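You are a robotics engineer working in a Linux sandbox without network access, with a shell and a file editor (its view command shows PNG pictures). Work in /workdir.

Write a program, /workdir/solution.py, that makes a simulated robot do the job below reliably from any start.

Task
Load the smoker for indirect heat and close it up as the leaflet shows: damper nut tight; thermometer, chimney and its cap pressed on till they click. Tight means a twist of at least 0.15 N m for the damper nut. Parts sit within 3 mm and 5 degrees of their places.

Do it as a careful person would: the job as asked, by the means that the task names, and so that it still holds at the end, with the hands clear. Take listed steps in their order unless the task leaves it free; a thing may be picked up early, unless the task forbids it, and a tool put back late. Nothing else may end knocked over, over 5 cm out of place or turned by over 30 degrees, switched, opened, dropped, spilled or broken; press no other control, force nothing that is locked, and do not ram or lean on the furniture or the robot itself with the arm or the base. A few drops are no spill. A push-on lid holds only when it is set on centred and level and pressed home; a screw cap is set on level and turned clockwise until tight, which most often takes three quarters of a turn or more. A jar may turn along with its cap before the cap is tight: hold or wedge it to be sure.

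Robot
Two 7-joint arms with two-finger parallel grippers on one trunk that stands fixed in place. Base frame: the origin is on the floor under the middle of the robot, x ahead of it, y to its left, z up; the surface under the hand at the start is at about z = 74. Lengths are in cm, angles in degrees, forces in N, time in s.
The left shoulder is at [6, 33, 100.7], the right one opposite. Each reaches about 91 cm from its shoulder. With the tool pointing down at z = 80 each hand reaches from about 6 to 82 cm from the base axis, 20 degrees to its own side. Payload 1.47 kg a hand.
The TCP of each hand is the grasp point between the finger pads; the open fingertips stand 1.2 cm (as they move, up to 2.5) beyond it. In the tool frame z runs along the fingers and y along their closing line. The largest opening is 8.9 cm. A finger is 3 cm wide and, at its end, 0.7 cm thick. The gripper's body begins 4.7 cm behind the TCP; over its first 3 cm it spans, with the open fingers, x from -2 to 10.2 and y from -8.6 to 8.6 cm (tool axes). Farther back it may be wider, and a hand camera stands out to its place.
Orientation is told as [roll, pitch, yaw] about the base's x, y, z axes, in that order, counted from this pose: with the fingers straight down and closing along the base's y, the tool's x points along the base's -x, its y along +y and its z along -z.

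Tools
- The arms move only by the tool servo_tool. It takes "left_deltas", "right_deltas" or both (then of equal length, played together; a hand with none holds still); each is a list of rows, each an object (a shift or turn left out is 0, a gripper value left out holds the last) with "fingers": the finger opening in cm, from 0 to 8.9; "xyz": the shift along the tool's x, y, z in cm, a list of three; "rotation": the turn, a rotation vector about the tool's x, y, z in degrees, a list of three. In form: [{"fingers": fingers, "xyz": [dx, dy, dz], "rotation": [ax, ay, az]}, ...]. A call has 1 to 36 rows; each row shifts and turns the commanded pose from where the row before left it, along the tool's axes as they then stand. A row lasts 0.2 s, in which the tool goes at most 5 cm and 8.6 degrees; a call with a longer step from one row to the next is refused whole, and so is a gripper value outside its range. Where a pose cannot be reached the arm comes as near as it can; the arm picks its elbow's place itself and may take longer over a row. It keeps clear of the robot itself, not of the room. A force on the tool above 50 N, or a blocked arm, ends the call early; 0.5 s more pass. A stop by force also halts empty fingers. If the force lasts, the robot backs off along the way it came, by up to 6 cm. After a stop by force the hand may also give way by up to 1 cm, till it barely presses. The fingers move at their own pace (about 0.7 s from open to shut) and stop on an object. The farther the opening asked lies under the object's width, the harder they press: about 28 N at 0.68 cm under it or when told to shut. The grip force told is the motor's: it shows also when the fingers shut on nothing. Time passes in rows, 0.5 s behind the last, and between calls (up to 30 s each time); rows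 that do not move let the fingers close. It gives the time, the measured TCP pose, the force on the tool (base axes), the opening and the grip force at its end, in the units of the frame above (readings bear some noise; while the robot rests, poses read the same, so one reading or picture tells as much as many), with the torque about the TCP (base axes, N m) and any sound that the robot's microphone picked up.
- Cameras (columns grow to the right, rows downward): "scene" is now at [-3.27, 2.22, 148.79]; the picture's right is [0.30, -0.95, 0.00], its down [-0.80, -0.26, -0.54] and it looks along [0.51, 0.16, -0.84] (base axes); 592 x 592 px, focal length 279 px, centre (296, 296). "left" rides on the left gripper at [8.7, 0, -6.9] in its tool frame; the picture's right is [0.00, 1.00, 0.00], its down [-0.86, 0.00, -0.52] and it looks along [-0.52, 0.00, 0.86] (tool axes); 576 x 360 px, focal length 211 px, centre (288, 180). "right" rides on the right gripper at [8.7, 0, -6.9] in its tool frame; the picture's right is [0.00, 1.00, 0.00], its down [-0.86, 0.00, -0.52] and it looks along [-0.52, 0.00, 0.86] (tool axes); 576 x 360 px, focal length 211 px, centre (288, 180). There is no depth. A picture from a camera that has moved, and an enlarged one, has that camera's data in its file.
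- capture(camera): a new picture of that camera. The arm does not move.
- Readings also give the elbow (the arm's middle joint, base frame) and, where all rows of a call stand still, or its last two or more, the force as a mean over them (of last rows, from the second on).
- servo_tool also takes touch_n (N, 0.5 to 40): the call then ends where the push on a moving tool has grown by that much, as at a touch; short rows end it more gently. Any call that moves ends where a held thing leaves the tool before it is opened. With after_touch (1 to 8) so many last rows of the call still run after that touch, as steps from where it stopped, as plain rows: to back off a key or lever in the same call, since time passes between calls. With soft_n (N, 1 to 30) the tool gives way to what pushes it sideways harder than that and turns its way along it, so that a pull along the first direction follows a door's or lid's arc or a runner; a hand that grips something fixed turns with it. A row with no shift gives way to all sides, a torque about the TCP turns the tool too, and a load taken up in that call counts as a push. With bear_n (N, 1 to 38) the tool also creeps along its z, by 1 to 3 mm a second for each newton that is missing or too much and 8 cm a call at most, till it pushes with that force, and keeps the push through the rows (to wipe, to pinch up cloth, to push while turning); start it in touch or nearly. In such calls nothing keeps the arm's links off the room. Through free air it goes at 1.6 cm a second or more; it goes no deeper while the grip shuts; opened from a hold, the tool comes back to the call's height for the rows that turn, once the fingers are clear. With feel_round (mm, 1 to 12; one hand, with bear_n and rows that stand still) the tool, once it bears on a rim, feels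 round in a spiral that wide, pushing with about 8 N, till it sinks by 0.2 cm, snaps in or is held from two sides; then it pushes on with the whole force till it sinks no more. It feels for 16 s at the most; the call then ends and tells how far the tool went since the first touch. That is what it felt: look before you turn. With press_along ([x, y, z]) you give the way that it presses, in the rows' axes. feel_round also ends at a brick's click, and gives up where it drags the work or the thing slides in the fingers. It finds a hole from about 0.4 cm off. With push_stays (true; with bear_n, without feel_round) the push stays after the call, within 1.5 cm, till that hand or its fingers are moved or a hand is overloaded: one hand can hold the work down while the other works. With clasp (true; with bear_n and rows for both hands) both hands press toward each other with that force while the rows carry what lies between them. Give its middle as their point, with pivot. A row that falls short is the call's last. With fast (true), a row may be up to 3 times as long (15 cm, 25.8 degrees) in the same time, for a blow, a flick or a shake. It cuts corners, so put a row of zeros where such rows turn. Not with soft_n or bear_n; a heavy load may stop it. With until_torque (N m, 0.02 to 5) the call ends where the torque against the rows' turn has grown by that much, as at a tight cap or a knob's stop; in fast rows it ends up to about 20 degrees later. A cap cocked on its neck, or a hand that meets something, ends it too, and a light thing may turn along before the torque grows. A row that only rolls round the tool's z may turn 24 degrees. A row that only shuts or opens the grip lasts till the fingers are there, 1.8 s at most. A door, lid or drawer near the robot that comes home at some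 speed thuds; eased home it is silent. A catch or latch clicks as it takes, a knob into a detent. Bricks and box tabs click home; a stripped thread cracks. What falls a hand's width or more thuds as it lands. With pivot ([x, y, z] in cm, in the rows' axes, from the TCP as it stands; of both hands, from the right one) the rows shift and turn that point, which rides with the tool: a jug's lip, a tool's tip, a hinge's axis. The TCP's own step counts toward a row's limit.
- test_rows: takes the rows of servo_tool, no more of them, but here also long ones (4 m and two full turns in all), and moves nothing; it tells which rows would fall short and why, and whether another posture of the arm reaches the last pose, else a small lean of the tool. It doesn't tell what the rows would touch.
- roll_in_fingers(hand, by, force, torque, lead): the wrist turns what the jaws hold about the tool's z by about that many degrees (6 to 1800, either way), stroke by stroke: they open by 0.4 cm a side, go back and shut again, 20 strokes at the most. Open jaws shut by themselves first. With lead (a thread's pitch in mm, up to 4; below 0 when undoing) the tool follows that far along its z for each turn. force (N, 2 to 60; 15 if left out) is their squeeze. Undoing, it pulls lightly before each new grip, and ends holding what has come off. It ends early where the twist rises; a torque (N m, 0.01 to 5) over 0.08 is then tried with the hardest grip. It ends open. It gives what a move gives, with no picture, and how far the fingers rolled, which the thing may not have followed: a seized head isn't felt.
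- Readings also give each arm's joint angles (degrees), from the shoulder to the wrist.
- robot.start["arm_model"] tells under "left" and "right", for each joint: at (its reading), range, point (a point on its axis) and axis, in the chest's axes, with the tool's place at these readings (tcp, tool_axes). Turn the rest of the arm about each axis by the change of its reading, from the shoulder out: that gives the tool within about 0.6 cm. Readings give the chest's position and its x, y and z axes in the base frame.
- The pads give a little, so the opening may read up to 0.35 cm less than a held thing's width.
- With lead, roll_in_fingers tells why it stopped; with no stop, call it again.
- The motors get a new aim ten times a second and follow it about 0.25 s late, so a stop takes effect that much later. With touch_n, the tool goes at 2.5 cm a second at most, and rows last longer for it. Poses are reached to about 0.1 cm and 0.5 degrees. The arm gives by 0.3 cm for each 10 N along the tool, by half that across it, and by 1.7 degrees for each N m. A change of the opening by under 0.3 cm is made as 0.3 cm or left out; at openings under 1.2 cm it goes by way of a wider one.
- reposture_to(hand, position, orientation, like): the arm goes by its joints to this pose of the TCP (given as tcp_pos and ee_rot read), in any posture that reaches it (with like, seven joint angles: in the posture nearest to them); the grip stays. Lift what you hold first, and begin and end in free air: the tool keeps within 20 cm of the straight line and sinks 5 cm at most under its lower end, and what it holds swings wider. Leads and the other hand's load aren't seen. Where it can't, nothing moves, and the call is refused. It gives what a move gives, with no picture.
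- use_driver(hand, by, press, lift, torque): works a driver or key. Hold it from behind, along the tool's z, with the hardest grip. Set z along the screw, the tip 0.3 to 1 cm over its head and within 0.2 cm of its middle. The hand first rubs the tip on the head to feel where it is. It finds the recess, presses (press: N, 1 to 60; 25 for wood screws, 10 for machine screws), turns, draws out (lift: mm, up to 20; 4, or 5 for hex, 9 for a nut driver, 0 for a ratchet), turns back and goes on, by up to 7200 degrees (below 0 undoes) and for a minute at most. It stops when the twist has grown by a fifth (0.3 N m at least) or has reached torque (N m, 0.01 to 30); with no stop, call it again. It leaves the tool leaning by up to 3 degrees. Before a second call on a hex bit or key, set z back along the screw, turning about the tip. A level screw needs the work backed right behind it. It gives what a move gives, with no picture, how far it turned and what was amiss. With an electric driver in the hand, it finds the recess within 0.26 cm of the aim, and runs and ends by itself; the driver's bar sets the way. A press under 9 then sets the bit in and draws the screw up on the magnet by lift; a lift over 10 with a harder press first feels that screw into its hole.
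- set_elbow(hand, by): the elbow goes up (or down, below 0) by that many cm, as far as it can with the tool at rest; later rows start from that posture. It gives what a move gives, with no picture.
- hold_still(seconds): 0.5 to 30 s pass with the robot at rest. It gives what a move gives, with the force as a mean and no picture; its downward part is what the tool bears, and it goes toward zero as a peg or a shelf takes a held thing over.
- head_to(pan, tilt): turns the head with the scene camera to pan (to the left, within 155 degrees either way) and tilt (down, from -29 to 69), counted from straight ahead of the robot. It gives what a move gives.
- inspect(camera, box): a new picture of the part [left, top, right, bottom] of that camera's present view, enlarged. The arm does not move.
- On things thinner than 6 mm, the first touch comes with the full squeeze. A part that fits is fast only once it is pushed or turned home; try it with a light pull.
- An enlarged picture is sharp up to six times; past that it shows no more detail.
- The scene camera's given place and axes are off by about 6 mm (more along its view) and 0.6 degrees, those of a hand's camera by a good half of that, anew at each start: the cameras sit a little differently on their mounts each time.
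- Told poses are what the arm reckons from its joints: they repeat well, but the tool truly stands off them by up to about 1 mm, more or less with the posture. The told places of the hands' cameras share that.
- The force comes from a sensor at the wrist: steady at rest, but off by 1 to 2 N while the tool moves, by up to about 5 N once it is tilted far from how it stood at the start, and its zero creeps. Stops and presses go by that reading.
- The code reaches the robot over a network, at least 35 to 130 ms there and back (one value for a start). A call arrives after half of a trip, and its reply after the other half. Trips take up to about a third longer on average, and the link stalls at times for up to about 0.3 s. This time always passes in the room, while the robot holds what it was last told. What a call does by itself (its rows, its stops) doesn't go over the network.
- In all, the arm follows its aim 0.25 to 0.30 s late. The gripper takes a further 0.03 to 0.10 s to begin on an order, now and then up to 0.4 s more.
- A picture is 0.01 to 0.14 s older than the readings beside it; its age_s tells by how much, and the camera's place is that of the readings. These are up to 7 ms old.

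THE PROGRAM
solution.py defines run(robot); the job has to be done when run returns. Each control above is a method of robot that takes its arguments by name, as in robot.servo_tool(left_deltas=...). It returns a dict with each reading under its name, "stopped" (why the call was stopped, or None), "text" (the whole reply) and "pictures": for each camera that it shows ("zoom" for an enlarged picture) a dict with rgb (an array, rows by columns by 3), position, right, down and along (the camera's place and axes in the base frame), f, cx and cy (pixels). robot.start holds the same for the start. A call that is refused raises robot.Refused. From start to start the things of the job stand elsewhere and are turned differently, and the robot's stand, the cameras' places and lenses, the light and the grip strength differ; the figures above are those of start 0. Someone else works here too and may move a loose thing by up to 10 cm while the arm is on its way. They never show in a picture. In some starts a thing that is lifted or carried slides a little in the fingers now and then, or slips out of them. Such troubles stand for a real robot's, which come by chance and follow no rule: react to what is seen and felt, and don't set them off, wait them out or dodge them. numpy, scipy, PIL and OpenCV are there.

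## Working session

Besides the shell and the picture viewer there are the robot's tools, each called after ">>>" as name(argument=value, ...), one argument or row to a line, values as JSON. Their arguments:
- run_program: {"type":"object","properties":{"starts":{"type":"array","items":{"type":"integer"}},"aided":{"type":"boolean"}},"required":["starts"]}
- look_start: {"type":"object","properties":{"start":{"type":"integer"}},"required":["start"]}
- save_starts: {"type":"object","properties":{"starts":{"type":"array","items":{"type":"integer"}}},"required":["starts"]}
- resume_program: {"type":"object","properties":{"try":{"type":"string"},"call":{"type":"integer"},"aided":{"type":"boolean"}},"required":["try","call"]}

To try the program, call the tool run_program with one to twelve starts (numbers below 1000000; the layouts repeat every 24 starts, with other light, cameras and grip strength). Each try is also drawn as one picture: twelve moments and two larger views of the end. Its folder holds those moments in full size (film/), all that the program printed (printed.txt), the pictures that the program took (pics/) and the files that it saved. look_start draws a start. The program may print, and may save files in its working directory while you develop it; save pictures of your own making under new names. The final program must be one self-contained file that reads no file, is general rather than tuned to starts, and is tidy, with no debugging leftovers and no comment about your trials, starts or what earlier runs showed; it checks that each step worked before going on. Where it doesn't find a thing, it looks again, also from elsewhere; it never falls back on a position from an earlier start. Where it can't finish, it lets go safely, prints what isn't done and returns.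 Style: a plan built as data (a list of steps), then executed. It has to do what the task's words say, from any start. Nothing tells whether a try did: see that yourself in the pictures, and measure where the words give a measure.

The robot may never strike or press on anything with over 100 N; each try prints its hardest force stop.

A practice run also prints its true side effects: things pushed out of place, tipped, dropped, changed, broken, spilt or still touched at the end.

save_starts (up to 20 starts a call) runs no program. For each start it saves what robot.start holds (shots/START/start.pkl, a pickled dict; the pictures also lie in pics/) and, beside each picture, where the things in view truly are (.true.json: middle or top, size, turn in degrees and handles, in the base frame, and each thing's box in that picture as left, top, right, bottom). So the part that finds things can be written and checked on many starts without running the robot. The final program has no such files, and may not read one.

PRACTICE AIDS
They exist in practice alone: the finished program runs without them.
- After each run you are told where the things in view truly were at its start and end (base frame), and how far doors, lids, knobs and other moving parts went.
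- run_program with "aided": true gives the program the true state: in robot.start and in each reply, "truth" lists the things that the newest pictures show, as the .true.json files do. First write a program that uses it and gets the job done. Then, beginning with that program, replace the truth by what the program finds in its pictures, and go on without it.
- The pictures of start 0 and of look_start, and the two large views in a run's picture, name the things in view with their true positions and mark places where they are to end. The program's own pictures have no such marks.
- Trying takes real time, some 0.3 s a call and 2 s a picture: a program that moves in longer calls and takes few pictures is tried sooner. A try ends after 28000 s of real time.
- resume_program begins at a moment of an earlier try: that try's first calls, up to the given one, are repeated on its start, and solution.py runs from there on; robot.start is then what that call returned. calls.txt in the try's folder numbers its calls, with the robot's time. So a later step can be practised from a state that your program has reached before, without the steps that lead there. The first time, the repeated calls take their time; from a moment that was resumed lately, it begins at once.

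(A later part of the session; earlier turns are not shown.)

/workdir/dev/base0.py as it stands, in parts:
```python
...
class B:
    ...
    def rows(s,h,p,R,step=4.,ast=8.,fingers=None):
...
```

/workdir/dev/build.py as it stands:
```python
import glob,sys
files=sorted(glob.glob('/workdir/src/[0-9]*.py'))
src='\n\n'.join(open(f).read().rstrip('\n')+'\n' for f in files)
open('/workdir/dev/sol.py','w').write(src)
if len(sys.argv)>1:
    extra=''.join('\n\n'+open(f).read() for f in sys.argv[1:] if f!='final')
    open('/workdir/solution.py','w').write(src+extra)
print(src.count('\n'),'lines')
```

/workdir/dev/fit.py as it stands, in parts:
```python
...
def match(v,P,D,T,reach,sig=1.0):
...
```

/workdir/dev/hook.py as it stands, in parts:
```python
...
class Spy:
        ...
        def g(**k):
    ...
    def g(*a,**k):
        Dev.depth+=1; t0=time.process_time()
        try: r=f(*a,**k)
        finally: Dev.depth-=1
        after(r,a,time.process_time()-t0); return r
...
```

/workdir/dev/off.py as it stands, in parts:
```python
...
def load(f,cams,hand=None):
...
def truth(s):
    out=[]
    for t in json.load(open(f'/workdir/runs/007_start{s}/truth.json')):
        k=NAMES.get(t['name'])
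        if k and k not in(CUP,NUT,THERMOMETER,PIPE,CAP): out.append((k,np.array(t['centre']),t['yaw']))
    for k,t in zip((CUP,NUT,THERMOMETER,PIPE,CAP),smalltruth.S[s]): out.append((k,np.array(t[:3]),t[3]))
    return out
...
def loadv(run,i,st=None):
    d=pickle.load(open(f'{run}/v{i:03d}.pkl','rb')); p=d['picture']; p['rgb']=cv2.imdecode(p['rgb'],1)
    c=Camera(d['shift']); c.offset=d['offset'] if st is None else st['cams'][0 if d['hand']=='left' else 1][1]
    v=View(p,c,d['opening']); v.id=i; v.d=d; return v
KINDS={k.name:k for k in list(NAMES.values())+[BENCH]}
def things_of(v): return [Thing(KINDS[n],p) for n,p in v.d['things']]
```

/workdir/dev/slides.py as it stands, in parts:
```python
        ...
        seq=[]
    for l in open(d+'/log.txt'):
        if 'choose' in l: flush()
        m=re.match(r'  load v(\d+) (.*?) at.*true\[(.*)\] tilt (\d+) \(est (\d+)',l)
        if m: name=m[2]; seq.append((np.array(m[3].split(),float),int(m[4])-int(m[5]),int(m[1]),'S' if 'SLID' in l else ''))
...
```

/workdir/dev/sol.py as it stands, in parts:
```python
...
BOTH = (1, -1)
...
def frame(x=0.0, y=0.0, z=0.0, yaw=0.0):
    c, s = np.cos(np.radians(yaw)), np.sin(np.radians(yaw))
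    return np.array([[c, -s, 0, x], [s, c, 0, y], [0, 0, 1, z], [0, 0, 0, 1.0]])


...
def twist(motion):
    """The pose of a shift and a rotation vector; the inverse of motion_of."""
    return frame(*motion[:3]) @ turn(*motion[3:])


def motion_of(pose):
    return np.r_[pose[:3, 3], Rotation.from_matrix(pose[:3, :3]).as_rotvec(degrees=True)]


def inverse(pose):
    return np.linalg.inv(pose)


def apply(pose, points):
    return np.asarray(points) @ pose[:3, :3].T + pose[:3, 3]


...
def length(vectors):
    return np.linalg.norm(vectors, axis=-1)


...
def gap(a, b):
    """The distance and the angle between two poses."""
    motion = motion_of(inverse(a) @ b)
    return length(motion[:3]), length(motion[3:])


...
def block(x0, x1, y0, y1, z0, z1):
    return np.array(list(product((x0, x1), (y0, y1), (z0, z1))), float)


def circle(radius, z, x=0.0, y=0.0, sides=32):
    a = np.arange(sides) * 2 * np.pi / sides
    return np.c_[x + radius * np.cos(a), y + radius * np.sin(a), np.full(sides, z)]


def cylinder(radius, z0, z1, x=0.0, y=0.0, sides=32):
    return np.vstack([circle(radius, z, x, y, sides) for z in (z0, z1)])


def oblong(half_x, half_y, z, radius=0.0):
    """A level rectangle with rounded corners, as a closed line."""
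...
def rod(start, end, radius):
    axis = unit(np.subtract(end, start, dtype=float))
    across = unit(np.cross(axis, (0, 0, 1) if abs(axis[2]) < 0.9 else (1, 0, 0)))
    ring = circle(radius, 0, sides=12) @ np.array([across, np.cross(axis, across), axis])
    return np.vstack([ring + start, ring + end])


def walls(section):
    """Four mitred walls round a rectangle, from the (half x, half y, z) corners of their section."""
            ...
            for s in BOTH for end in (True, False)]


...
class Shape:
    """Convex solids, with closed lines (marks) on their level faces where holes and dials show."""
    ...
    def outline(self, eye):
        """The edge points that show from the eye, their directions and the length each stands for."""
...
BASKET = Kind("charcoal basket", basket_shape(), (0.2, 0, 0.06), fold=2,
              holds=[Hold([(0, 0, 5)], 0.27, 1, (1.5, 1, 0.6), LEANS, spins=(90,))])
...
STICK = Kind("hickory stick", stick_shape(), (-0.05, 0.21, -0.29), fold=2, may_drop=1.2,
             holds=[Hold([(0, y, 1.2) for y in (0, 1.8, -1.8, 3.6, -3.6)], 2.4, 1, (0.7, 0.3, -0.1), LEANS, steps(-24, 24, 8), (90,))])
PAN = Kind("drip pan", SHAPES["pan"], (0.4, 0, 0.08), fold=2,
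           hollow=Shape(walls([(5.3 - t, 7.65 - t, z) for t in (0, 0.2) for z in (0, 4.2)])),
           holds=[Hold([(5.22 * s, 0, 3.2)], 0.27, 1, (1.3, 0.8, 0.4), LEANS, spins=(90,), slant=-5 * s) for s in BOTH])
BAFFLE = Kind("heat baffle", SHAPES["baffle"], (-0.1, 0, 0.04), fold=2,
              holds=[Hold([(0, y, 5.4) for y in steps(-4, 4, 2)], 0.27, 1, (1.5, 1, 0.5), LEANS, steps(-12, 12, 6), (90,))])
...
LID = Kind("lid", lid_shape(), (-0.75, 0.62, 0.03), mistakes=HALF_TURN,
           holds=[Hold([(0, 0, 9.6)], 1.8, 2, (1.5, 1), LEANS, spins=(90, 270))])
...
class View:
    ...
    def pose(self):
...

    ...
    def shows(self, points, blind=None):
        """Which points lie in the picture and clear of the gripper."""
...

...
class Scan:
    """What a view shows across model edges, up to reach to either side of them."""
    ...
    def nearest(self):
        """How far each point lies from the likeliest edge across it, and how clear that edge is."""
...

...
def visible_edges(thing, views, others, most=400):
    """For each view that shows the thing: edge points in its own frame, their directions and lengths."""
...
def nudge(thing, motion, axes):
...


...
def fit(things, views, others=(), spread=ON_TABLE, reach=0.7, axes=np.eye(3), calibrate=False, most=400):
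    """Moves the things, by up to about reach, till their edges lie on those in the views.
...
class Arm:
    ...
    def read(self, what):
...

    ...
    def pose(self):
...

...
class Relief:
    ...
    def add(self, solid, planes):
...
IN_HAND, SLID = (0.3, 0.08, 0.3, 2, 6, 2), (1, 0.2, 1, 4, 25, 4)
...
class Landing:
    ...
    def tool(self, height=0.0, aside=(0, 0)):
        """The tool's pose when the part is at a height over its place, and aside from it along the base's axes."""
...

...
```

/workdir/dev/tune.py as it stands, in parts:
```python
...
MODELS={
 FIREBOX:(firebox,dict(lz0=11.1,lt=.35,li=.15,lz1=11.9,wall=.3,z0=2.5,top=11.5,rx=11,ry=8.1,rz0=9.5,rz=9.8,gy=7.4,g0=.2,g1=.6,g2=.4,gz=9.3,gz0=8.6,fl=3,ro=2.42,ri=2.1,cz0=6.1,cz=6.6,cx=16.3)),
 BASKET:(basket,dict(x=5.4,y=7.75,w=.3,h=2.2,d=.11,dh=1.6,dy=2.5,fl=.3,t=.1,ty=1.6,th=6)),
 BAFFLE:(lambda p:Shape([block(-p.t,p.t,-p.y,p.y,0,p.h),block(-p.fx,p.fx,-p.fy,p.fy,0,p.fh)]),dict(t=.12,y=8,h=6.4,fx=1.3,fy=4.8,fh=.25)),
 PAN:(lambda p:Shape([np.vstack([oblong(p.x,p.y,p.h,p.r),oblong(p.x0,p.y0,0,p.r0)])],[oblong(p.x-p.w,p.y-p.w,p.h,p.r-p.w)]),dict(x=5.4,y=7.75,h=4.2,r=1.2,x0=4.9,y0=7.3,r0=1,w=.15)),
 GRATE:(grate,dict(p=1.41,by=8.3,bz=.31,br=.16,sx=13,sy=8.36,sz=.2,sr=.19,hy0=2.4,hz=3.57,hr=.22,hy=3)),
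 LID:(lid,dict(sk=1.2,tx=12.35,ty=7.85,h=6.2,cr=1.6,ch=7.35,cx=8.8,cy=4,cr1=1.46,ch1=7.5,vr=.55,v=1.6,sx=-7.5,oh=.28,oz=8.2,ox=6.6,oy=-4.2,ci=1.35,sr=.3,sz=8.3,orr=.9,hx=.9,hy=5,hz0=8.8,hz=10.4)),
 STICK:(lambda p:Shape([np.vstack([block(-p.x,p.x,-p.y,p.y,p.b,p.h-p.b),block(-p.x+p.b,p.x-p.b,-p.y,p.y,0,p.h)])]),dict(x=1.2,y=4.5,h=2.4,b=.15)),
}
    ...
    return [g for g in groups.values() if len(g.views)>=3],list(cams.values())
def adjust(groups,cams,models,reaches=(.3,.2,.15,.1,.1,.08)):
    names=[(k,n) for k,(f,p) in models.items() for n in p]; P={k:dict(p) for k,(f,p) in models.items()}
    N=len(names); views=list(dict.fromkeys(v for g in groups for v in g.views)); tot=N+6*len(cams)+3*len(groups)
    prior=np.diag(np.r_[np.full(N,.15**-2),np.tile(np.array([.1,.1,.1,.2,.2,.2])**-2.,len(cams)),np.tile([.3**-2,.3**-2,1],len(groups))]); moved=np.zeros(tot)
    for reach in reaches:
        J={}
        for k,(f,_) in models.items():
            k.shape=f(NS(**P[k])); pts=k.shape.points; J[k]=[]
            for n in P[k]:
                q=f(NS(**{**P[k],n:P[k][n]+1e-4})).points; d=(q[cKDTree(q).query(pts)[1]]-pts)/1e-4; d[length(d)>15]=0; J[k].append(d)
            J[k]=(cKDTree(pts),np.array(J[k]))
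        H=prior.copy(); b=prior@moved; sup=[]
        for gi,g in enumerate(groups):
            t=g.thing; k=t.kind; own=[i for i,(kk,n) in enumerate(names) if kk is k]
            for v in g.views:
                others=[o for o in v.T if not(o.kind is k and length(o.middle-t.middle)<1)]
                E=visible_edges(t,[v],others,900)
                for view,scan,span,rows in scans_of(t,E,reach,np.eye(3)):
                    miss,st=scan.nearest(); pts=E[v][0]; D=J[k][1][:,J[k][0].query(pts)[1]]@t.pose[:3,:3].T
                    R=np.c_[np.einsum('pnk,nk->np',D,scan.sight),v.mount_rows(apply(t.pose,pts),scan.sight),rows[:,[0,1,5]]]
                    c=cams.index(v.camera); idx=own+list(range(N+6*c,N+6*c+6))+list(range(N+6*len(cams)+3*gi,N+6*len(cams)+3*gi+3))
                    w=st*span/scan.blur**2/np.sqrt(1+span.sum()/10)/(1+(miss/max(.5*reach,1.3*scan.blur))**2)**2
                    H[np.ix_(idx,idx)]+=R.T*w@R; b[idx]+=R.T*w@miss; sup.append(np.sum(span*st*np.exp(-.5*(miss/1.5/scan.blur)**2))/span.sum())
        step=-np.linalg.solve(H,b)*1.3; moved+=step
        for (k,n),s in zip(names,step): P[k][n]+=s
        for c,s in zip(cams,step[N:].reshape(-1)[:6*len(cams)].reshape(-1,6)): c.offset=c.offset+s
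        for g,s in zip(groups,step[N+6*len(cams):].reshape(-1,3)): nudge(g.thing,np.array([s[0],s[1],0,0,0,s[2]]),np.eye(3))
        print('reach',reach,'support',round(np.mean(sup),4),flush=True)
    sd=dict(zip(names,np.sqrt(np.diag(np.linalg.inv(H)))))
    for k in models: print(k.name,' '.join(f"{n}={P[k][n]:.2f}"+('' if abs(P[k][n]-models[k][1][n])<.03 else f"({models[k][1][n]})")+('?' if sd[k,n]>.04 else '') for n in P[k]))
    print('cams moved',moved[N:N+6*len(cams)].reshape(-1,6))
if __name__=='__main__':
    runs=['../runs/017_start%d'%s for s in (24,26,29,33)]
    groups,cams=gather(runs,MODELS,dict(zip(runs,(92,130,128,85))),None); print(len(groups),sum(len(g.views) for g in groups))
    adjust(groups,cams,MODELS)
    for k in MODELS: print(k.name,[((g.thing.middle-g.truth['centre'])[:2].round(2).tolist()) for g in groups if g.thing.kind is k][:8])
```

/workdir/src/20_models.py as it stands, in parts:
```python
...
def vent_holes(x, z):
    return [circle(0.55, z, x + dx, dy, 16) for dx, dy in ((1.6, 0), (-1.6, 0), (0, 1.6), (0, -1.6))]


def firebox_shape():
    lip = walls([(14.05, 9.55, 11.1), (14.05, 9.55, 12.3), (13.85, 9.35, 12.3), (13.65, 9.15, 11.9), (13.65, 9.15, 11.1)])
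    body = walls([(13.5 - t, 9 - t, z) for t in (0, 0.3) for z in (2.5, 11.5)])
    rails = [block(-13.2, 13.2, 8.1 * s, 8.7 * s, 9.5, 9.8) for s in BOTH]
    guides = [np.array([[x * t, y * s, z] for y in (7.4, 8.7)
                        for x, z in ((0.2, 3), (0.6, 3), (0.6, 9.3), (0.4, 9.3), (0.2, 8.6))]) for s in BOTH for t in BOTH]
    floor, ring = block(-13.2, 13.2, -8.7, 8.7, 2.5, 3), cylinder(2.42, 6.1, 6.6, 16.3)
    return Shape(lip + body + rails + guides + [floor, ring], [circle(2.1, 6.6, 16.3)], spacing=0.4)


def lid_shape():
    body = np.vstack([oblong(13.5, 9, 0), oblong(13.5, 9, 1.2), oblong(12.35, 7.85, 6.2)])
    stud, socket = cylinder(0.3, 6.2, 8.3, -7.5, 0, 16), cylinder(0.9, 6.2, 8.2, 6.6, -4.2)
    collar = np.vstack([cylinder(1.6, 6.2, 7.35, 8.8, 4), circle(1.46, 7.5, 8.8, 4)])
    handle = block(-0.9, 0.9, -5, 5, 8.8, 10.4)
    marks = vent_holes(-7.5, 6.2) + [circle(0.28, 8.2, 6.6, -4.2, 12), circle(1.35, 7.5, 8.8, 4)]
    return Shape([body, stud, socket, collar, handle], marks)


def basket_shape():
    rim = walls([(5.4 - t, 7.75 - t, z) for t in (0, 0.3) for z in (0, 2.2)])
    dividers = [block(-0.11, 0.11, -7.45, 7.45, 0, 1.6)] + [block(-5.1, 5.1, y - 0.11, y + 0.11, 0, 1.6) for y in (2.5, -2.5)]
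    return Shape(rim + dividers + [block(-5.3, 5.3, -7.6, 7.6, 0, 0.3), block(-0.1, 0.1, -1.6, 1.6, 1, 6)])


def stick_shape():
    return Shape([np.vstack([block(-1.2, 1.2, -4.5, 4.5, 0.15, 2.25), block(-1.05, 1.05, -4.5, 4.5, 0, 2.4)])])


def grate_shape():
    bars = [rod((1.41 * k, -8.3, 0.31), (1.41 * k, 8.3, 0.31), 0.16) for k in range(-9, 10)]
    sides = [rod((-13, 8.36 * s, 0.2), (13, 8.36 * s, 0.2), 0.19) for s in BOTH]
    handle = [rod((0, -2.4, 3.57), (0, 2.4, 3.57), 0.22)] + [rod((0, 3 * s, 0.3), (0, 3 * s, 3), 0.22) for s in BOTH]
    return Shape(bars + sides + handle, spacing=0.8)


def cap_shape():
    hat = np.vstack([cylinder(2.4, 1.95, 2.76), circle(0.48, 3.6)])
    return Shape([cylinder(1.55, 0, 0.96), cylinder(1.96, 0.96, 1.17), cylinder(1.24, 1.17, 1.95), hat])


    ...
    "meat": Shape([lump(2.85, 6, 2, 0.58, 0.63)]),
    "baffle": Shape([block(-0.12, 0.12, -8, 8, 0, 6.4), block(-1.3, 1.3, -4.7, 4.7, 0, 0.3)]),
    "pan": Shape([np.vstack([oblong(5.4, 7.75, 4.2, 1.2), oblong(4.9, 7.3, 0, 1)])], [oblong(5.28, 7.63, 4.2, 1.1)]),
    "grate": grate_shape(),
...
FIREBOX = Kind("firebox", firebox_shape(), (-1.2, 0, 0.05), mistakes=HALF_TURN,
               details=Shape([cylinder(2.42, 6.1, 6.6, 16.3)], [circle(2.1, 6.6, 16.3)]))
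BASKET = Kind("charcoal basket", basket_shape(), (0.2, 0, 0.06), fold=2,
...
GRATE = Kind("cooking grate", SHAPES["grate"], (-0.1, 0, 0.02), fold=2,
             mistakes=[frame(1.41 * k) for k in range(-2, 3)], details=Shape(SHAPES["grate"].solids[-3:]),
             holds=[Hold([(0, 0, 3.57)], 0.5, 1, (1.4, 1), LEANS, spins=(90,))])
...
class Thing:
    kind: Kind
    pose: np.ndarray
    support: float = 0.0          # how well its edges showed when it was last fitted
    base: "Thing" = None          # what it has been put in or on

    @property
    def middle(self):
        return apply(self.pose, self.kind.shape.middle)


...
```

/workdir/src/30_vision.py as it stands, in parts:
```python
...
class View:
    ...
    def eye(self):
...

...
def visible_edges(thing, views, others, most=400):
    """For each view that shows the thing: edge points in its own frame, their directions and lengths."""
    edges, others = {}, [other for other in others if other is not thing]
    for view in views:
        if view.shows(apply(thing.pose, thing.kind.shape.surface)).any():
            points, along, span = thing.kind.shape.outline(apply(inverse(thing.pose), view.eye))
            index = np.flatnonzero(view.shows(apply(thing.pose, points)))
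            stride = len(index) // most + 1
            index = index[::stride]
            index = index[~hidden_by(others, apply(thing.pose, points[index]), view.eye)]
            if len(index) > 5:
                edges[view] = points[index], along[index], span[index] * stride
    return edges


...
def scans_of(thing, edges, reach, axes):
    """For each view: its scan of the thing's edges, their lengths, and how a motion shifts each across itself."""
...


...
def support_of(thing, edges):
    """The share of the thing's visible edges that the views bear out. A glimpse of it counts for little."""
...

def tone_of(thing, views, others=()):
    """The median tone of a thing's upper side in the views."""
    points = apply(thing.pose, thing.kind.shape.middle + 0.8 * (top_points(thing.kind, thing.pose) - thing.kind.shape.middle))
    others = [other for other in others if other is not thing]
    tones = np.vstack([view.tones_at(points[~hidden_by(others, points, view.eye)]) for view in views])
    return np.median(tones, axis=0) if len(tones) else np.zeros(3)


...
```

```bash
cd /workdir/dev; python - <<'E'
import re
s=open('tune.py').read()
s=s.replace("def adjust(groups,cams,models,reaches=(.3,.2,.15,.1,.1,.08)):","def adjust(groups,cams,models,reaches=(.3,.2,.15,.1,.1,.08),fixed=(),dz=.001):")
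s=s.replace("3*len(groups)","4*len(groups)").replace("np.r_[np.full(N,.15**-2)","np.r_[[(.002 if (k,n) in fixed else .15)**-2 for k,n in names]").replace("[.3**-2,.3**-2,1]","[.3**-2,.3**-2,dz**-2,1]").replace("rows[:,[0,1,5]]","rows[:,[0,1,2,5]]").replace("3*gi,N+6*len(cams)+3*gi+3","4*gi,N+6*len(cams)+4*gi+4").replace(".reshape(-1,3)): nudge(g.thing,np.array([s[0],s[1],0,0,0,s[2]])",".reshape(-1,4)): nudge(g.thing,np.array([s[0],s[1],s[2],0,0,s[3]])")
s=s.replace("    adjust(groups,cams,MODELS)\n","    adjust(groups,cams,MODELS,dz=.15,fixed=[(BAFFLE,'h'),(BASKET,'th'),(STICK,'h'),(PAN,'h'),(LID,'hz')])\n")
s=s.replace("(g.thing.middle-g.truth['centre'])[:2].round(2).tolist()","(g.thing.pose[2,3]-74).round(2).item()")
s=s.replace("w=.15)),","w=.2)),").replace("b=.15)),","b=.2)),")
open('tune.py','w').write(s)
E
python tune.py
```

```text
50 487
reach 0.3 support 0.5848
reach 0.2 support 0.7022
reach 0.15 support 0.7297
reach 0.1 support 0.7342
reach 0.1 support 0.7428
reach 0.08 support 0.7461
firebox lz0=11.29(11.1) lt=0.34 li=0.12 lz1=11.74(11.9)? wall=0.29 z0=2.62(2.5) top=11.45(11.5) rx=11.00? ry=8.11 rz0=9.41(9.5) rz=9.75(9.8) gy=7.40 g0=0.19 g1=0.62 g2=0.42 gz=9.31 gz0=8.63? fl=3.00? ro=2.40 ri=2.11 cz0=6.02(6.1)? cz=6.63? cx=16.37(16.3)
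charcoal basket x=5.40 y=7.76 w=0.29 h=2.16(2.2) d=0.12 dh=1.53(1.6) dy=2.48 fl=0.30? t=0.12 ty=1.58 th=6.00
heat baffle t=0.14 y=7.98 h=6.40 fx=1.29 fy=4.99(4.8) fh=0.35(0.25)
drip pan x=5.33(5.4) y=7.65(7.75) h=4.20 r=1.25(1.2) x0=4.85(4.9)? y0=7.23(7.3) r0=1.00? w=0.04(0.2)
cooking grate p=1.42 by=8.33(8.3)? bz=0.28(0.31)? br=0.10(0.16) sx=12.99? sy=8.37 sz=0.33(0.2)? sr=0.15(0.19) hy0=2.40? hz=3.48(3.57)? hr=0.20 hy=3.03(3)
lid sk=1.25(1.2)? tx=12.38(12.35) ty=7.85 h=6.24(6.2) cr=1.54(1.6) ch=7.61(7.35) cx=8.81 cy=4.00 cr1=1.46? ch1=7.61(7.5) vr=0.51(0.55) v=1.60 sx=-7.51 oh=0.25(0.28) oz=8.23(8.2) ox=6.59 oy=-4.21 ci=1.29(1.35) sr=0.24(0.3) sz=8.35(8.3)? orr=0.85(0.9) hx=0.86(0.9) hy=4.91(5) hz0=8.85(8.8) hz=10.40
hickory stick x=1.18 y=4.47(4.5) h=2.40 b=0.01(0.2)
cams moved [[ 0.02 -0.05  0.02 -0.13 -0.03 -0.01]
 [ 0.05 -0.06  0.03 -0.06 -0.08 -0.05]
 [ 0.02  0.02  0.05  0.01 -0.13 -0.07]
 [-0.06 -0.06 -0.01 -0.14  0.1  -0.07]
 [ 0.05  0.04  0.06 -0.01 -0.03  0.05]
 [ 0.02 -0.09  0.02 -0.11 -0.02 -0.16]
 [ 0.01  0.02  0.07 -0.03 -0.05  0.02]
 [-0.04  0.04  0.    0.07  0.05  0.  ]]
firebox [-0.02, -0.03, -0.03, -0.03]
charcoal basket [-0.02, 2.87, 2.85, -0.02, 2.91, 2.89, -0.01, 2.88]
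heat baffle [-0.11, -0.02, 2.9, -0.11, 3.17]
drip pan [-0.05, 2.99, 0.04, 2.99, -0.05, 2.83, -0.04]
cooking grate [0.03, 0.01, 9.69, -0.03, 0.08]
lid [-0.06, -0.11, -0.15, -0.11]
hickory stick [-0.1, -0.11, 6.04, 6.05, -0.1, -0.06, 6.09, 6.06]
```

```bash
cd /workdir/dev; python - <<'E'
import pickle,glob,collections
S=collections.defaultdict(set)
for r in glob.glob('../runs/01[67]_*'):
  for f in sorted(glob.glob(r+'/v*.pkl'))[:140]:
    for t in pickle.load(open(f,'rb')).get('truth') or []:
        if t['tilt']==0 and t['foot_top_z'][0]<86 : S[t['name'],tuple(t['size'])].add(t['foot_top_z'][0])
for k,v in S.items(): print(k,sorted(v)[:12])
E
```

```text
('smoker firebox', (32.8, 19.1, 12.3)) [74.0]
('charcoal basket', (10.8, 15.5, 6.0)) [74.0, 76.9, 78.0, 79.0, 84.3, 84.4]
('charcoal briquette', (4.2, 4.2, 2.8)) [74.0, 74.5, 74.7, 75.0, 77.3, 77.9, 78.0, 78.1, 78.7, 79.0, 79.1, 79.2]
('hickory stick', (2.4, 9.0, 2.4)) [74.0, 77.9, 78.0, 80.1, 81.0]
('heat baffle', (2.6, 16.0, 6.4)) [74.0, 76.9, 78.0, 78.1, 84.3]
('drip pan', (10.8, 15.5, 4.2)) [74.0, 76.9, 77.9]
('cooking grate', (26.0, 17.1, 3.8)) [74.0, 77.9, 78.0, 83.8, 85.9]
('peppered brisket piece', (5.7, 12.0, 4.0)) [74.0, 78.0, 84.3, 84.7]
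('smoker lid', (27.0, 18.0, 10.4)) [74.0, 77.9, 85.5]
('vent damper', (5.2, 5.2, 0.8)) [74.0]
('grease cup', (4.7, 4.7, 4.5)) [74.0, 77.9, 78.2]
('lid thermometer', (4.4, 4.4, 3.1)) [74.0]
('damper nut', (2.6, 2.6, 1.6)) [74.0]
```

```bash
cd /workdir; python - <<'E'
p='src/20_models.py'; s=open(p).read()
def rep(a,b):
    global s
    assert s.count(a)==1,(a,s.count(a)); s=s.replace(a,b)
a=s.index('def firebox_shape'); b=s.index('def cap_shape')
s=s[:a]+'''def firebox_shape():
    lip = walls([(13.5 + out, 9 + out, z)
                 for out, z in ((0.55, 11.3), (0.55, 12.28), (0.35, 12.28), (0.13, 11.75), (0.13, 11.3))])
    body = walls([(13.5 - t, 9 - t, z) for t in (0, 0.3) for z in (2.6, 11.47)])
    rails = [block(-11, 11, 8.1 * s, 8.7 * s, 9.4, 9.77) for s in BOTH]
    guide = (0.2, 2.9), (0.62, 2.9), (0.62, 9.3), (0.42, 9.3), (0.2, 8.6)
    guides = [np.array([[x * t, y * s, z] for y in (7.4, 8.7) for x, z in guide]) for s in BOTH for t in BOTH]
    floor, ring = block(-13.2, 13.2, -8.7, 8.7, 2.6, 2.9), cylinder(2.4, 6, 6.6, 16.33)
    return Shape(lip + body + rails + guides + [floor, ring], [circle(2.1, 6.6, 16.33)], spacing=0.4)


def lid_shape():
    body = np.vstack([oblong(13.5, 9, 0), oblong(13.5, 9, 1.2), oblong(12.37, 7.85, 6.17)])
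    stud, socket = cylinder(0.25, 6.17, 8.3, -7.5, 0, 16), cylinder(0.86, 6.17, 8.17, 6.6, -4.2)
    collar, handle = cylinder(1.55, 6.17, 7.55, 8.8, 4), block(-0.87, 0.87, -4.92, 4.92, 8.8, 10.3)
    marks = vent_holes(-7.5, 6.17) + [circle(0.25, 8.17, 6.6, -4.2, 12), circle(1.3, 7.55, 8.8, 4)]
    return Shape([body, stud, socket, collar, handle], marks)


def basket_shape():
    rim = walls([(5.4 - t, 7.75 - t, z) for t in (0, 0.3) for z in (0, 2.12)])
    dividers = [block(-5.1, 5.1, y - 0.12, y + 0.12, 0, 1.5) for y in (2.48, -2.48)]
    floor, tab = block(-5.3, 5.3, -7.6, 7.6, 0, 0.4), block(-0.12, 0.12, -1.6, 1.6, 1, 5.92)
    return Shape(rim + dividers + [block(-0.12, 0.12, -7.45, 7.45, 0, 1.5), floor, tab])


def grate_shape():
    bars = [rod((1.42 * k, -8.3, 0.29), (1.42 * k, 8.3, 0.29), 0.12) for k in range(-9, 10)]
    sides = [rod((-13, 8.36 * s, 0.28), (13, 8.36 * s, 0.28), 0.16) for s in BOTH]
    posts = [rod((0, 3.03 * s, 0.3), (0, 3.03 * s, 3), 0.2) for s in BOTH]
    return Shape(bars + sides + posts + [rod((0, -2.4, 3.52), (0, 2.4, 3.52), 0.2)], spacing=0.8)


'''+s[b:]
rep('circle(0.55, z, x + dx','circle(0.52, z, x + dx')
rep('block(-0.12, 0.12, -8, 8, 0, 6.4), block(-1.3, 1.3, -4.7, 4.7, 0, 0.3)','block(-0.14, 0.14, -8, 8, 0, 6.34), block(-1.3, 1.3, -5, 5, 0, 0.3)')
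rep('Shape([np.vstack([oblong(5.4, 7.75, 4.2, 1.2), oblong(4.9, 7.3, 0, 1)])], [oblong(5.28, 7.63, 4.2, 1.1)])','Shape([np.vstack([oblong(5.36, 7.68, 4.17, 1.25), oblong(4.87, 7.25, 0, 1)])])')
rep('stick_shape()','Shape([block(-1.18, 1.18, -4.48, 4.48, 0, 2.35)])')
rep('cylinder(2.42, 6.1, 6.6, 16.3)], [circle(2.1, 6.6, 16.3)]','cylinder(2.4, 6, 6.6, 16.33)], [circle(2.1, 6.6, 16.33)]')
rep('frame(1.41 * k)','frame(1.42 * k)')
open(p,'w').write(s)
E
python dev/build.py; cd dev; cat > ev1.py <<'E'
"""in-hand checks replayed on saved runs: false alarms and power"""
from off import *
import re
def carries(run,limit):
    out=[]; seq=[]; last=None
    for l in open(run+'/log.txt'):
        if 'choose' in l and seq: out.append(seq); seq=[]
        m=re.match(r'  load v(\d+) (.*?) at.*true\[(.*)\] tilt',l)
        if m and int(m[1])<limit: seq.append((int(m[1]),KINDS[m[2]],np.array(m[3].split(),float)))
    return out+([seq] if seq else [])
RUNS=dict(zip(['../runs/017_start%d'%s for s in (24,26,29,33)],(100,135,130,85)))
def votes(thing,view,pts,along,pose):
    sc=Scan(view,apply(pose,pts),along@pose[:3,:3].T,.15); miss,st=sc.nearest(); return st*np.exp(-.5*(miss/(1.5*sc.blur))**2),sc
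def evidence(kind,view,a,b,others):
    E=visible_edges(Thing(kind,b),[view],others).get(view)
    if E is None: return 0,0,0
    pts,al,span=E; va,sc=votes(None,view,pts,al,a); vb,_=votes(None,view,pts,al,b)
    w=span*(np.abs(np.sum((apply(b,pts)-apply(a,pts))*sc.sight,1))>2.5*sc.blur)*view.shows(apply(a,pts))
    return w.sum(),(w@va)/(w.sum()+1e-9),(w@vb)/(w.sum()+1e-9)
if __name__=='__main__':
  for run,lim in RUNS.items():
    for seq in carries(run,lim):
        kind=seq[0][1]; v0=loadv(run,seq[0][0]); T=things_of(v0); t=min((t for t in T if t.kind is kind),key=lambda t:length(t.middle-v0.tool[:3,3]))
        nominal=inverse(v0.tool)@t.pose; M=kind.shape.middle; out=[]
        nominal=frame(*(np.mean([s[2] for s in seq[:3]],0)-apply(nominal,M)))@nominal
        for i,_,true in seq[:4]:
            v=loadv(run,i); T=things_of(v); t=min((t for t in T if t.kind is kind),key=lambda t:length(t.middle-v.tool[:3,3])); O=[o for o in T if o is not t]
            tr=Thing(kind,v.tool@nominal); fit([tr],[v],O,IN_HAND,.6,v.tool[:3,:3]); P=inverse(v.tool)@tr.pose
            e=evidence(kind,v,v.tool@nominal,tr.pose,O); d=apply(P,M)-apply(nominal,M)
            if length(d)>.15 or gap(P,nominal)[1]>1+4/kind.shape.radius: out.append(f"v{i} d{d} r{motion_of(P@inverse(nominal))[3:].round(0)} L{e[0]:.0f} {e[1]:.2f}>{e[2]:.2f}".replace('  ',' '))
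        if out: print(run[-2:],kind.name[-6:],' | '.join(out))
E
python ev1.py
```

```text
1764 lines
24  stick v76 d[ 0.11 -0.11 0.09] r[-1. -4. -1.] L12 0.58>0.62 | v77 d[-0.08 -0.07 0.09] r[-1. -4. -2.] L9 0.57>0.51 | v78 d[-0.08 -0.13 0.12] r[-1. -5. -1.] L15 0.45>0.70
26 baffle v90 d[0.05 0.02 0.17] r[-0. -2. -0.] L0 0.72>0.00 | v91 d[ 0.03 0.04 -0.27] r[-0. 3. -0.] L1 0.44>0.48 | v92 d[0.06 0.02 0.22] r[ 0. -2. -0.] L0 0.66>0.00 | v93 d[0.07 0.01 0.23] r[ 0. -2. -0.] L0 0.68>0.29
26 se cup v98 d[-0.17 -0.03 0.11] r[-0. -1. -0.] L3 0.04>0.74
26  grate v106 d[ 0.11 0.05 -0.14] r[-0. -1. -1.] L106 0.42>0.70 | v107 d[-0.2  0.04 -0.26] r[-0. -0. -0.] L239 0.57>0.71 | v108 d[-0.03 0.07 -0.23] r[-1. -0. -0.] L208 0.46>0.76
29 basket v22 d[ 0.35 -0.04 -0.04] r[ 0. 0. -0.] L68 0.38>0.56
29 quette v56 d[ 0.15 -0.  0.2 ] r[-0. 1. 0.] L4 0.54>0.55
29 quette v68 d[-0.01 0.01 -0.08] r[ 0. -5. -0.] L4 0.43>0.69 | v69 d[-0.04 0.01 -0.05] r[-0. -5. -0.] L4 0.27>0.73 | v70 d[-0.02 -0.  -0.05] r[-0. -5. -0.] L3 0.28>0.79
29  stick v90 d[-0.02 -0.  -0.35] r[ 0. -5. -1.] L2 0.33>0.98
29 ip pan v103 d[-0.13 -0.03 0.12] r[ 0. -0. 0.] L6 0.81>0.99 | v104 d[-0.14 -0.03 0.12] r[ 0. -0. 0.] L7 0.84>0.95
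29 baffle v109 d[ 0.06 -0.03 0.13] r[ 0. -2. -0.] L0 0.00>0.00
29  grate v127 d[-0.02 -0.04 -0.19] r[0. 0. 0.] L156 0.61>0.81 | v128 d[-0.02 -0.03 -0.18] r[0. 0. 0.] L129 0.64>0.78 | v129 d[ 0.1 -0.03 -0.21] r[-0. -1. 0.] L142 0.36>0.68
33 quette v54 d[ 0.2 -0.  -0.37] r[-0. -7. -0.] L4 0.47>0.62
33 quette v62 d[ 0.11 0.01 -0.1 ] r[ 1. -3. -0.] L0 0.00>0.00
33 quette v67 d[ 0.04 0.01 -0.07] r[-0. -4. 0.] L0 0.00>0.00 | v68 d[ 0.  0.01 -0.04] r[-0. -3. 0.] L0 0.00>0.00 | v69 d[ 0.03 0.02 -0.06] r[-0. -4. 0.] L0 0.00>0.00 | v70 d[ 0.02 0.01 -0.05] r[-0. -4. 0.] L1 0.29>0.61
```

```bash
cd /workdir; for d in runs/016_start24 runs/017*; do echo "# $d"; awk '/choose/{n=0} /^  load/{n++; if(n==1)print}' $d/log.txt | python -c "
import sys,re,numpy as np
for l in sys.stdin:
    m=re.match(r'  load v(\d+) (.*?) at\[(.*?)\].*true\[(.*)\] tilt (\d+) \(est (\d+)',l)
    if m:
        d=np.array(m[4].split(),float)-np.array(m[3].split(),float)
        if abs(d).max()>.17: print(' ',m[1],m[2],d.round(2),m[5],m[6],'S' if 'SLID' in l else '')
"; done; grep -h "left the tool" -B4 runs/01[1-6]*/log.txt | cut -c1-150 | grep "left the tool" 
```

```text
# runs/016_start24
# runs/017_start24
  90 heat baffle [-0.33  0.02 -0.01] 0 0 
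# runs/017_start26
  90 heat baffle [-0.34 -0.02 -0.07] 0 2 S
  121 brisket [-0.18  0.04  0.01] 0 0 
# runs/017_start29
  68 briquette [ 0.27  0.04 -0.13] 0 0 
  109 heat baffle [-0.35  0.02 -0.01] 0 0 
  126 cooking grate [-0.19  0.13  0.2 ] 0 1 S
# runs/017_start33
  126 hickory stick [-0.21  0.08  0.18] 10 24 
  157 heat baffle [-0.3  -0.04  0.  ] 0 0 
  283 cooking grate [-0.18 -0.05 -0.04] 0 1 S
  401 brisket [-0.19  0.   -0.03] 0 0 
  518 lid [-0.2  -0.05 -0.09] 0 0 
```

```bash
cd /workdir; python - <<'E'
p='src/20_models.py'; s=open(p).read()
s=s.replace('''    base: "Thing" = None          # what it has been put in or on
''','''    base: "Thing" = None          # what it has been put in or on
    views: tuple = ()             # the best views of it since it last moved
    trace: tuple = None           # its edges as the camera of the hand that holds it has seen them
''')
open(p,'w').write(s)
p='src/30_vision.py'; s=open(p).read()
s=s.replace("points, along, span = thing.kind.shape.outline(apply(inverse(thing.pose), view.eye))\n            index","points, along, span = thing.trace or thing.kind.shape.outline(apply(inverse(thing.pose), view.eye))\n            index")
s=s.replace('''def tone_of(''','''def trace_of(thing, view, others):
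    """The thing's edges as a view shows them: each model point is moved onto the edge next to it."""
    edges = visible_edges(Thing(thing.kind, thing.pose), [view], others)
    for _, scan, span, _ in scans_of(thing, edges, 0.2, np.eye(3)):
        (points, along, _), (miss, strength) = edges[view], scan.nearest()
        return points - miss[:, None] * scan.sight @ thing.pose[:3, :3], along, span * strength


def tone_of(''')
open(p,'w').write(s)
E
python dev/build.py; cd dev; cat > ev2.py <<'E'
from ev1 import *
rng=np.random.default_rng(1); rows=[]
for run,lim in RUNS.items():
    for seq in carries(run,lim):
        kind=seq[0][1]; v0=loadv(run,seq[0][0]-1); T=things_of(v0); t=min((t for t in T if t.kind is kind),key=lambda t:length(t.middle-v0.tool[:3,3]))
        if v0.opening>kind.holds[0].width+.25: v0=loadv(run,seq[0][0]); T=things_of(v0); t=min((t for t in T if t.kind is kind),key=lambda t:length(t.middle-v0.tool[:3,3]))
        nominal=inverse(v0.tool)@t.pose; M=kind.shape.middle; out=[]
        trace=trace_of(t,v0,[o for o in T if o is not t])
        for i,_,true in seq[:3]:
            v=loadv(run,i); T=things_of(v); t=min((t for t in T if t.kind is kind),key=lambda t:length(t.middle-v.tool[:3,3])); O=[o for o in T if o is not t]
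            for name,mot in(('none',np.zeros(6)),('z.3',[0,0,.3,0,0,0]),('x.3',[.3,0,0,0,0,0]),('p5',[0,0,0,0,5,0]),('z.7',[0,0,.7,0,0,0])):
                piv=frame(0,0,1.5); start=piv@twist(-np.array(mot,float))@inverse(piv)@nominal
                tr=Thing(kind,v.tool@start,trace=trace); s0=support_of(tr,visible_edges(tr,[v],O)); fit([tr],[v],O,(.4,.05,.5,1,8,1),.9,v.tool[:3,:3]); P=inverse(v.tool)@tr.pose
                d=apply(P,M)-apply(nominal,M); rows.append((kind.name,name,length(d),gap(P,nominal)[1],s0,tr.support))
                if name=='none' and (length(d)>.1 or gap(P,nominal)[1]>1+2/kind.shape.radius): out.append(f"v{i} d{d} r{motion_of(P@inverse(nominal))[3:].round(0)} {s0:.2f}>{tr.support:.2f}".replace('  ',' '))
            if i==seq[0][0]: trace=trace_of(Thing(kind,v.tool@nominal),v,O)
        if out: print(run[-2:],kind.name[-6:],' | '.join(out))
for k in dict.fromkeys(r[0] for r in rows):
    print(k[-8:].ljust(9),end='')
    for n in ('none','z.3','x.3','p5','z.7'):
        a=np.array([r[2:] for r in rows if r[0]==k and r[1]==n]); g=a[:,3]-a[:,2]
        print(f"| {n} e{np.median(a[:,0]):.2f}/{a[:,0].max():.2f} {a[:,1].max():.0f}d g{g.min():.2f}/{np.median(g):.2f}/{g.max():.2f}"+(f" s{a[:,3].min():.2f}" if n=='none' else ''),end=' ')
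    print()
E
python ev2.py
```

```text
1774 lines
24 quette v35 d[-0.03 0.  -0.02] r[-0. 3. -0.] 0.77>0.89
24  stick v70 d[ 0.  -0.01 -0.15] r[-0. 2. -0.] 0.85>0.86
24 baffle v91 d[-0.12 0.02 -0.59] r[-0. 2. 0.] 0.73>0.81 | v92 d[-0.13 -0.01 -0.23] r[ 0. -0. 0.] 0.81>0.81
26 quette v49 d[0.06 0.01 0.01] r[ 0. -3. -0.] 0.66>0.69
26  stick v70 d[-0.02 0.01 -0.19] r[ 0. -6. 0.] 0.79>0.85
26  stick v76 d[-0.03 -0.02 -0. ] r[-0. 2. -0.] 0.88>0.94 | v77 d[ 0.01 0.03 -0.36] r[ 0. -1. 0.] 0.77>0.88 | v78 d[ 0.23 0.02 -0.17] r[ 0. -1. 0.] 0.85>0.84
26 ip pan v84 d[-0.04 -0.01 0.16] r[0. 0. 0.] 0.78>0.83 | v85 d[ 0.14 -0.  0.07] r[ 0. -1. -0.] 0.80>0.85
26 baffle v91 d[-0.06 0.01 -0.54] r[-0. 3. 0.] 0.70>0.84 | v92 d[-0.13 0.  0.02] r[0. 0. 0.] 0.84>0.89
26  grate v107 d[-0.04 0.01 -0.1 ] r[-0. 1. 0.] 0.69>0.70
29  stick v90 d[-0.07 0.01 -0.47] r[ 0. -5. -0.] 0.78>0.89
29  stick v96 d[ 0.04 0.  -0.09] r[ 0. 1. -0.] 0.55>0.58
29 ip pan v103 d[-0.  -0.01 0.16] r[ 0. 0. -0.] 0.83>0.88
29 baffle v109 d[-0.02 -0.  -0.05] r[ 0. -1. 0.] 0.80>0.80 | v110 d[-0.09 -0.02 -0.2 ] r[0. 1. 0.] 0.79>0.84 | v111 d[-0.12 -0.02 -0.28] r[-0. 3. 0.] 0.68>0.76
33 quette v47 d[ 0.06 -0.  -0.1 ] r[ 0. -0. -0.] 0.69>0.74
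33 quette v54 d[ 0.16 -0.  -0.35] r[-0. -6. 0.] 0.64>0.72
33 quette v62 d[ 0.06 0.  -0.09] r[0. 0. 0.] 0.81>0.85
l basket | none e0.02/0.05 0d g-0.00/0.01/0.02 s0.82 | z.3 e0.02/0.05 0d g0.30/0.37/0.42 | x.3 e0.02/0.27 0d g0.13/0.24/0.29 | p5 e0.02/0.05 0d g0.40/0.43/0.53 | z.7 e0.02/0.05 0d g0.29/0.41/0.47 
riquette | none e0.02/0.39 6d g-0.05/0.01/0.18 s0.26 | z.3 e0.06/0.43 5d g0.17/0.56/0.75 | x.3 e0.07/0.34 7d g0.20/0.58/0.80 | p5 e0.08/0.32 8d g0.10/0.31/0.63 | z.7 e0.14/0.76 5d g0.00/0.64/0.83 
ry stick | none e0.04/0.47 6d g-0.02/0.02/0.12 s0.00 | z.3 e0.13/0.57 4d g0.00/0.14/0.50 | x.3 e0.05/0.65 4d g0.00/0.28/0.41 | p5 e0.06/0.36 6d g0.00/0.24/0.39 | z.7 e0.08/0.77 5d g0.00/0.30/0.56 
drip pan | none e0.05/0.16 1d g0.01/0.05/0.20 s0.83 | z.3 e0.16/0.24 2d g0.16/0.31/0.42 | x.3 e0.15/0.25 1d g0.15/0.25/0.38 | p5 e0.15/0.17 1d g0.26/0.35/0.40 | z.7 e0.15/0.18 2d g0.21/0.36/0.56 
t baffle | none e0.22/0.60 3d g-0.01/0.05/0.14 s0.73 | z.3 e0.32/0.67 4d g-0.02/0.05/0.09 | x.3 e0.32/0.66 5d g-0.03/0.06/0.14 | p5 e0.18/0.69 3d g0.01/0.09/0.17 | z.7 e0.50/0.94 4d g0.05/0.09/0.16 
ease cup | none e0.00/0.00 0d g-0.00/-0.00/-0.00 s0.82 | z.3 e0.29/0.29 1d g0.41/0.41/0.41 | x.3 e0.33/0.33 1d g0.44/0.44/0.44 | p5 e0.32/0.32 1d g0.26/0.26/0.26 | z.7 e0.02/0.02 0d g0.65/0.65/0.65 
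ng grate | none e0.02/0.11 1d g0.01/0.01/0.02 s0.70 | z.3 e0.09/0.19 1d g0.07/0.14/0.16 | x.3 e0.26/0.35 0d g-0.00/0.04/0.10 | p5 e0.20/0.41 4d g0.11/0.15/0.26 | z.7 e0.21/0.34 1d g0.22/0.30/0.38 
brisket  | none e0.04/0.05 0d g0.00/0.02/0.08 s0.78 | z.3 e0.06/0.06 0d g0.33/0.47/0.49 | x.3 e0.04/0.04 0d g0.34/0.37/0.46 | p5 e0.04/0.04 0d g0.31/0.45/0.46 | z.7 e0.07/0.08 0d g0.57/0.58/0.66 
lid      | none e0.01/0.01 0d g0.00/0.01/0.01 s0.87 | z.3 e0.01/0.01 0d g0.44/0.45/0.49 | x.3 e0.01/0.01 0d g0.53/0.57/0.59 | p5 e0.01/0.01 0d g0.63/0.65/0.71 | z.7 e0.01/0.23 1d g0.28/0.50/0.52 
```

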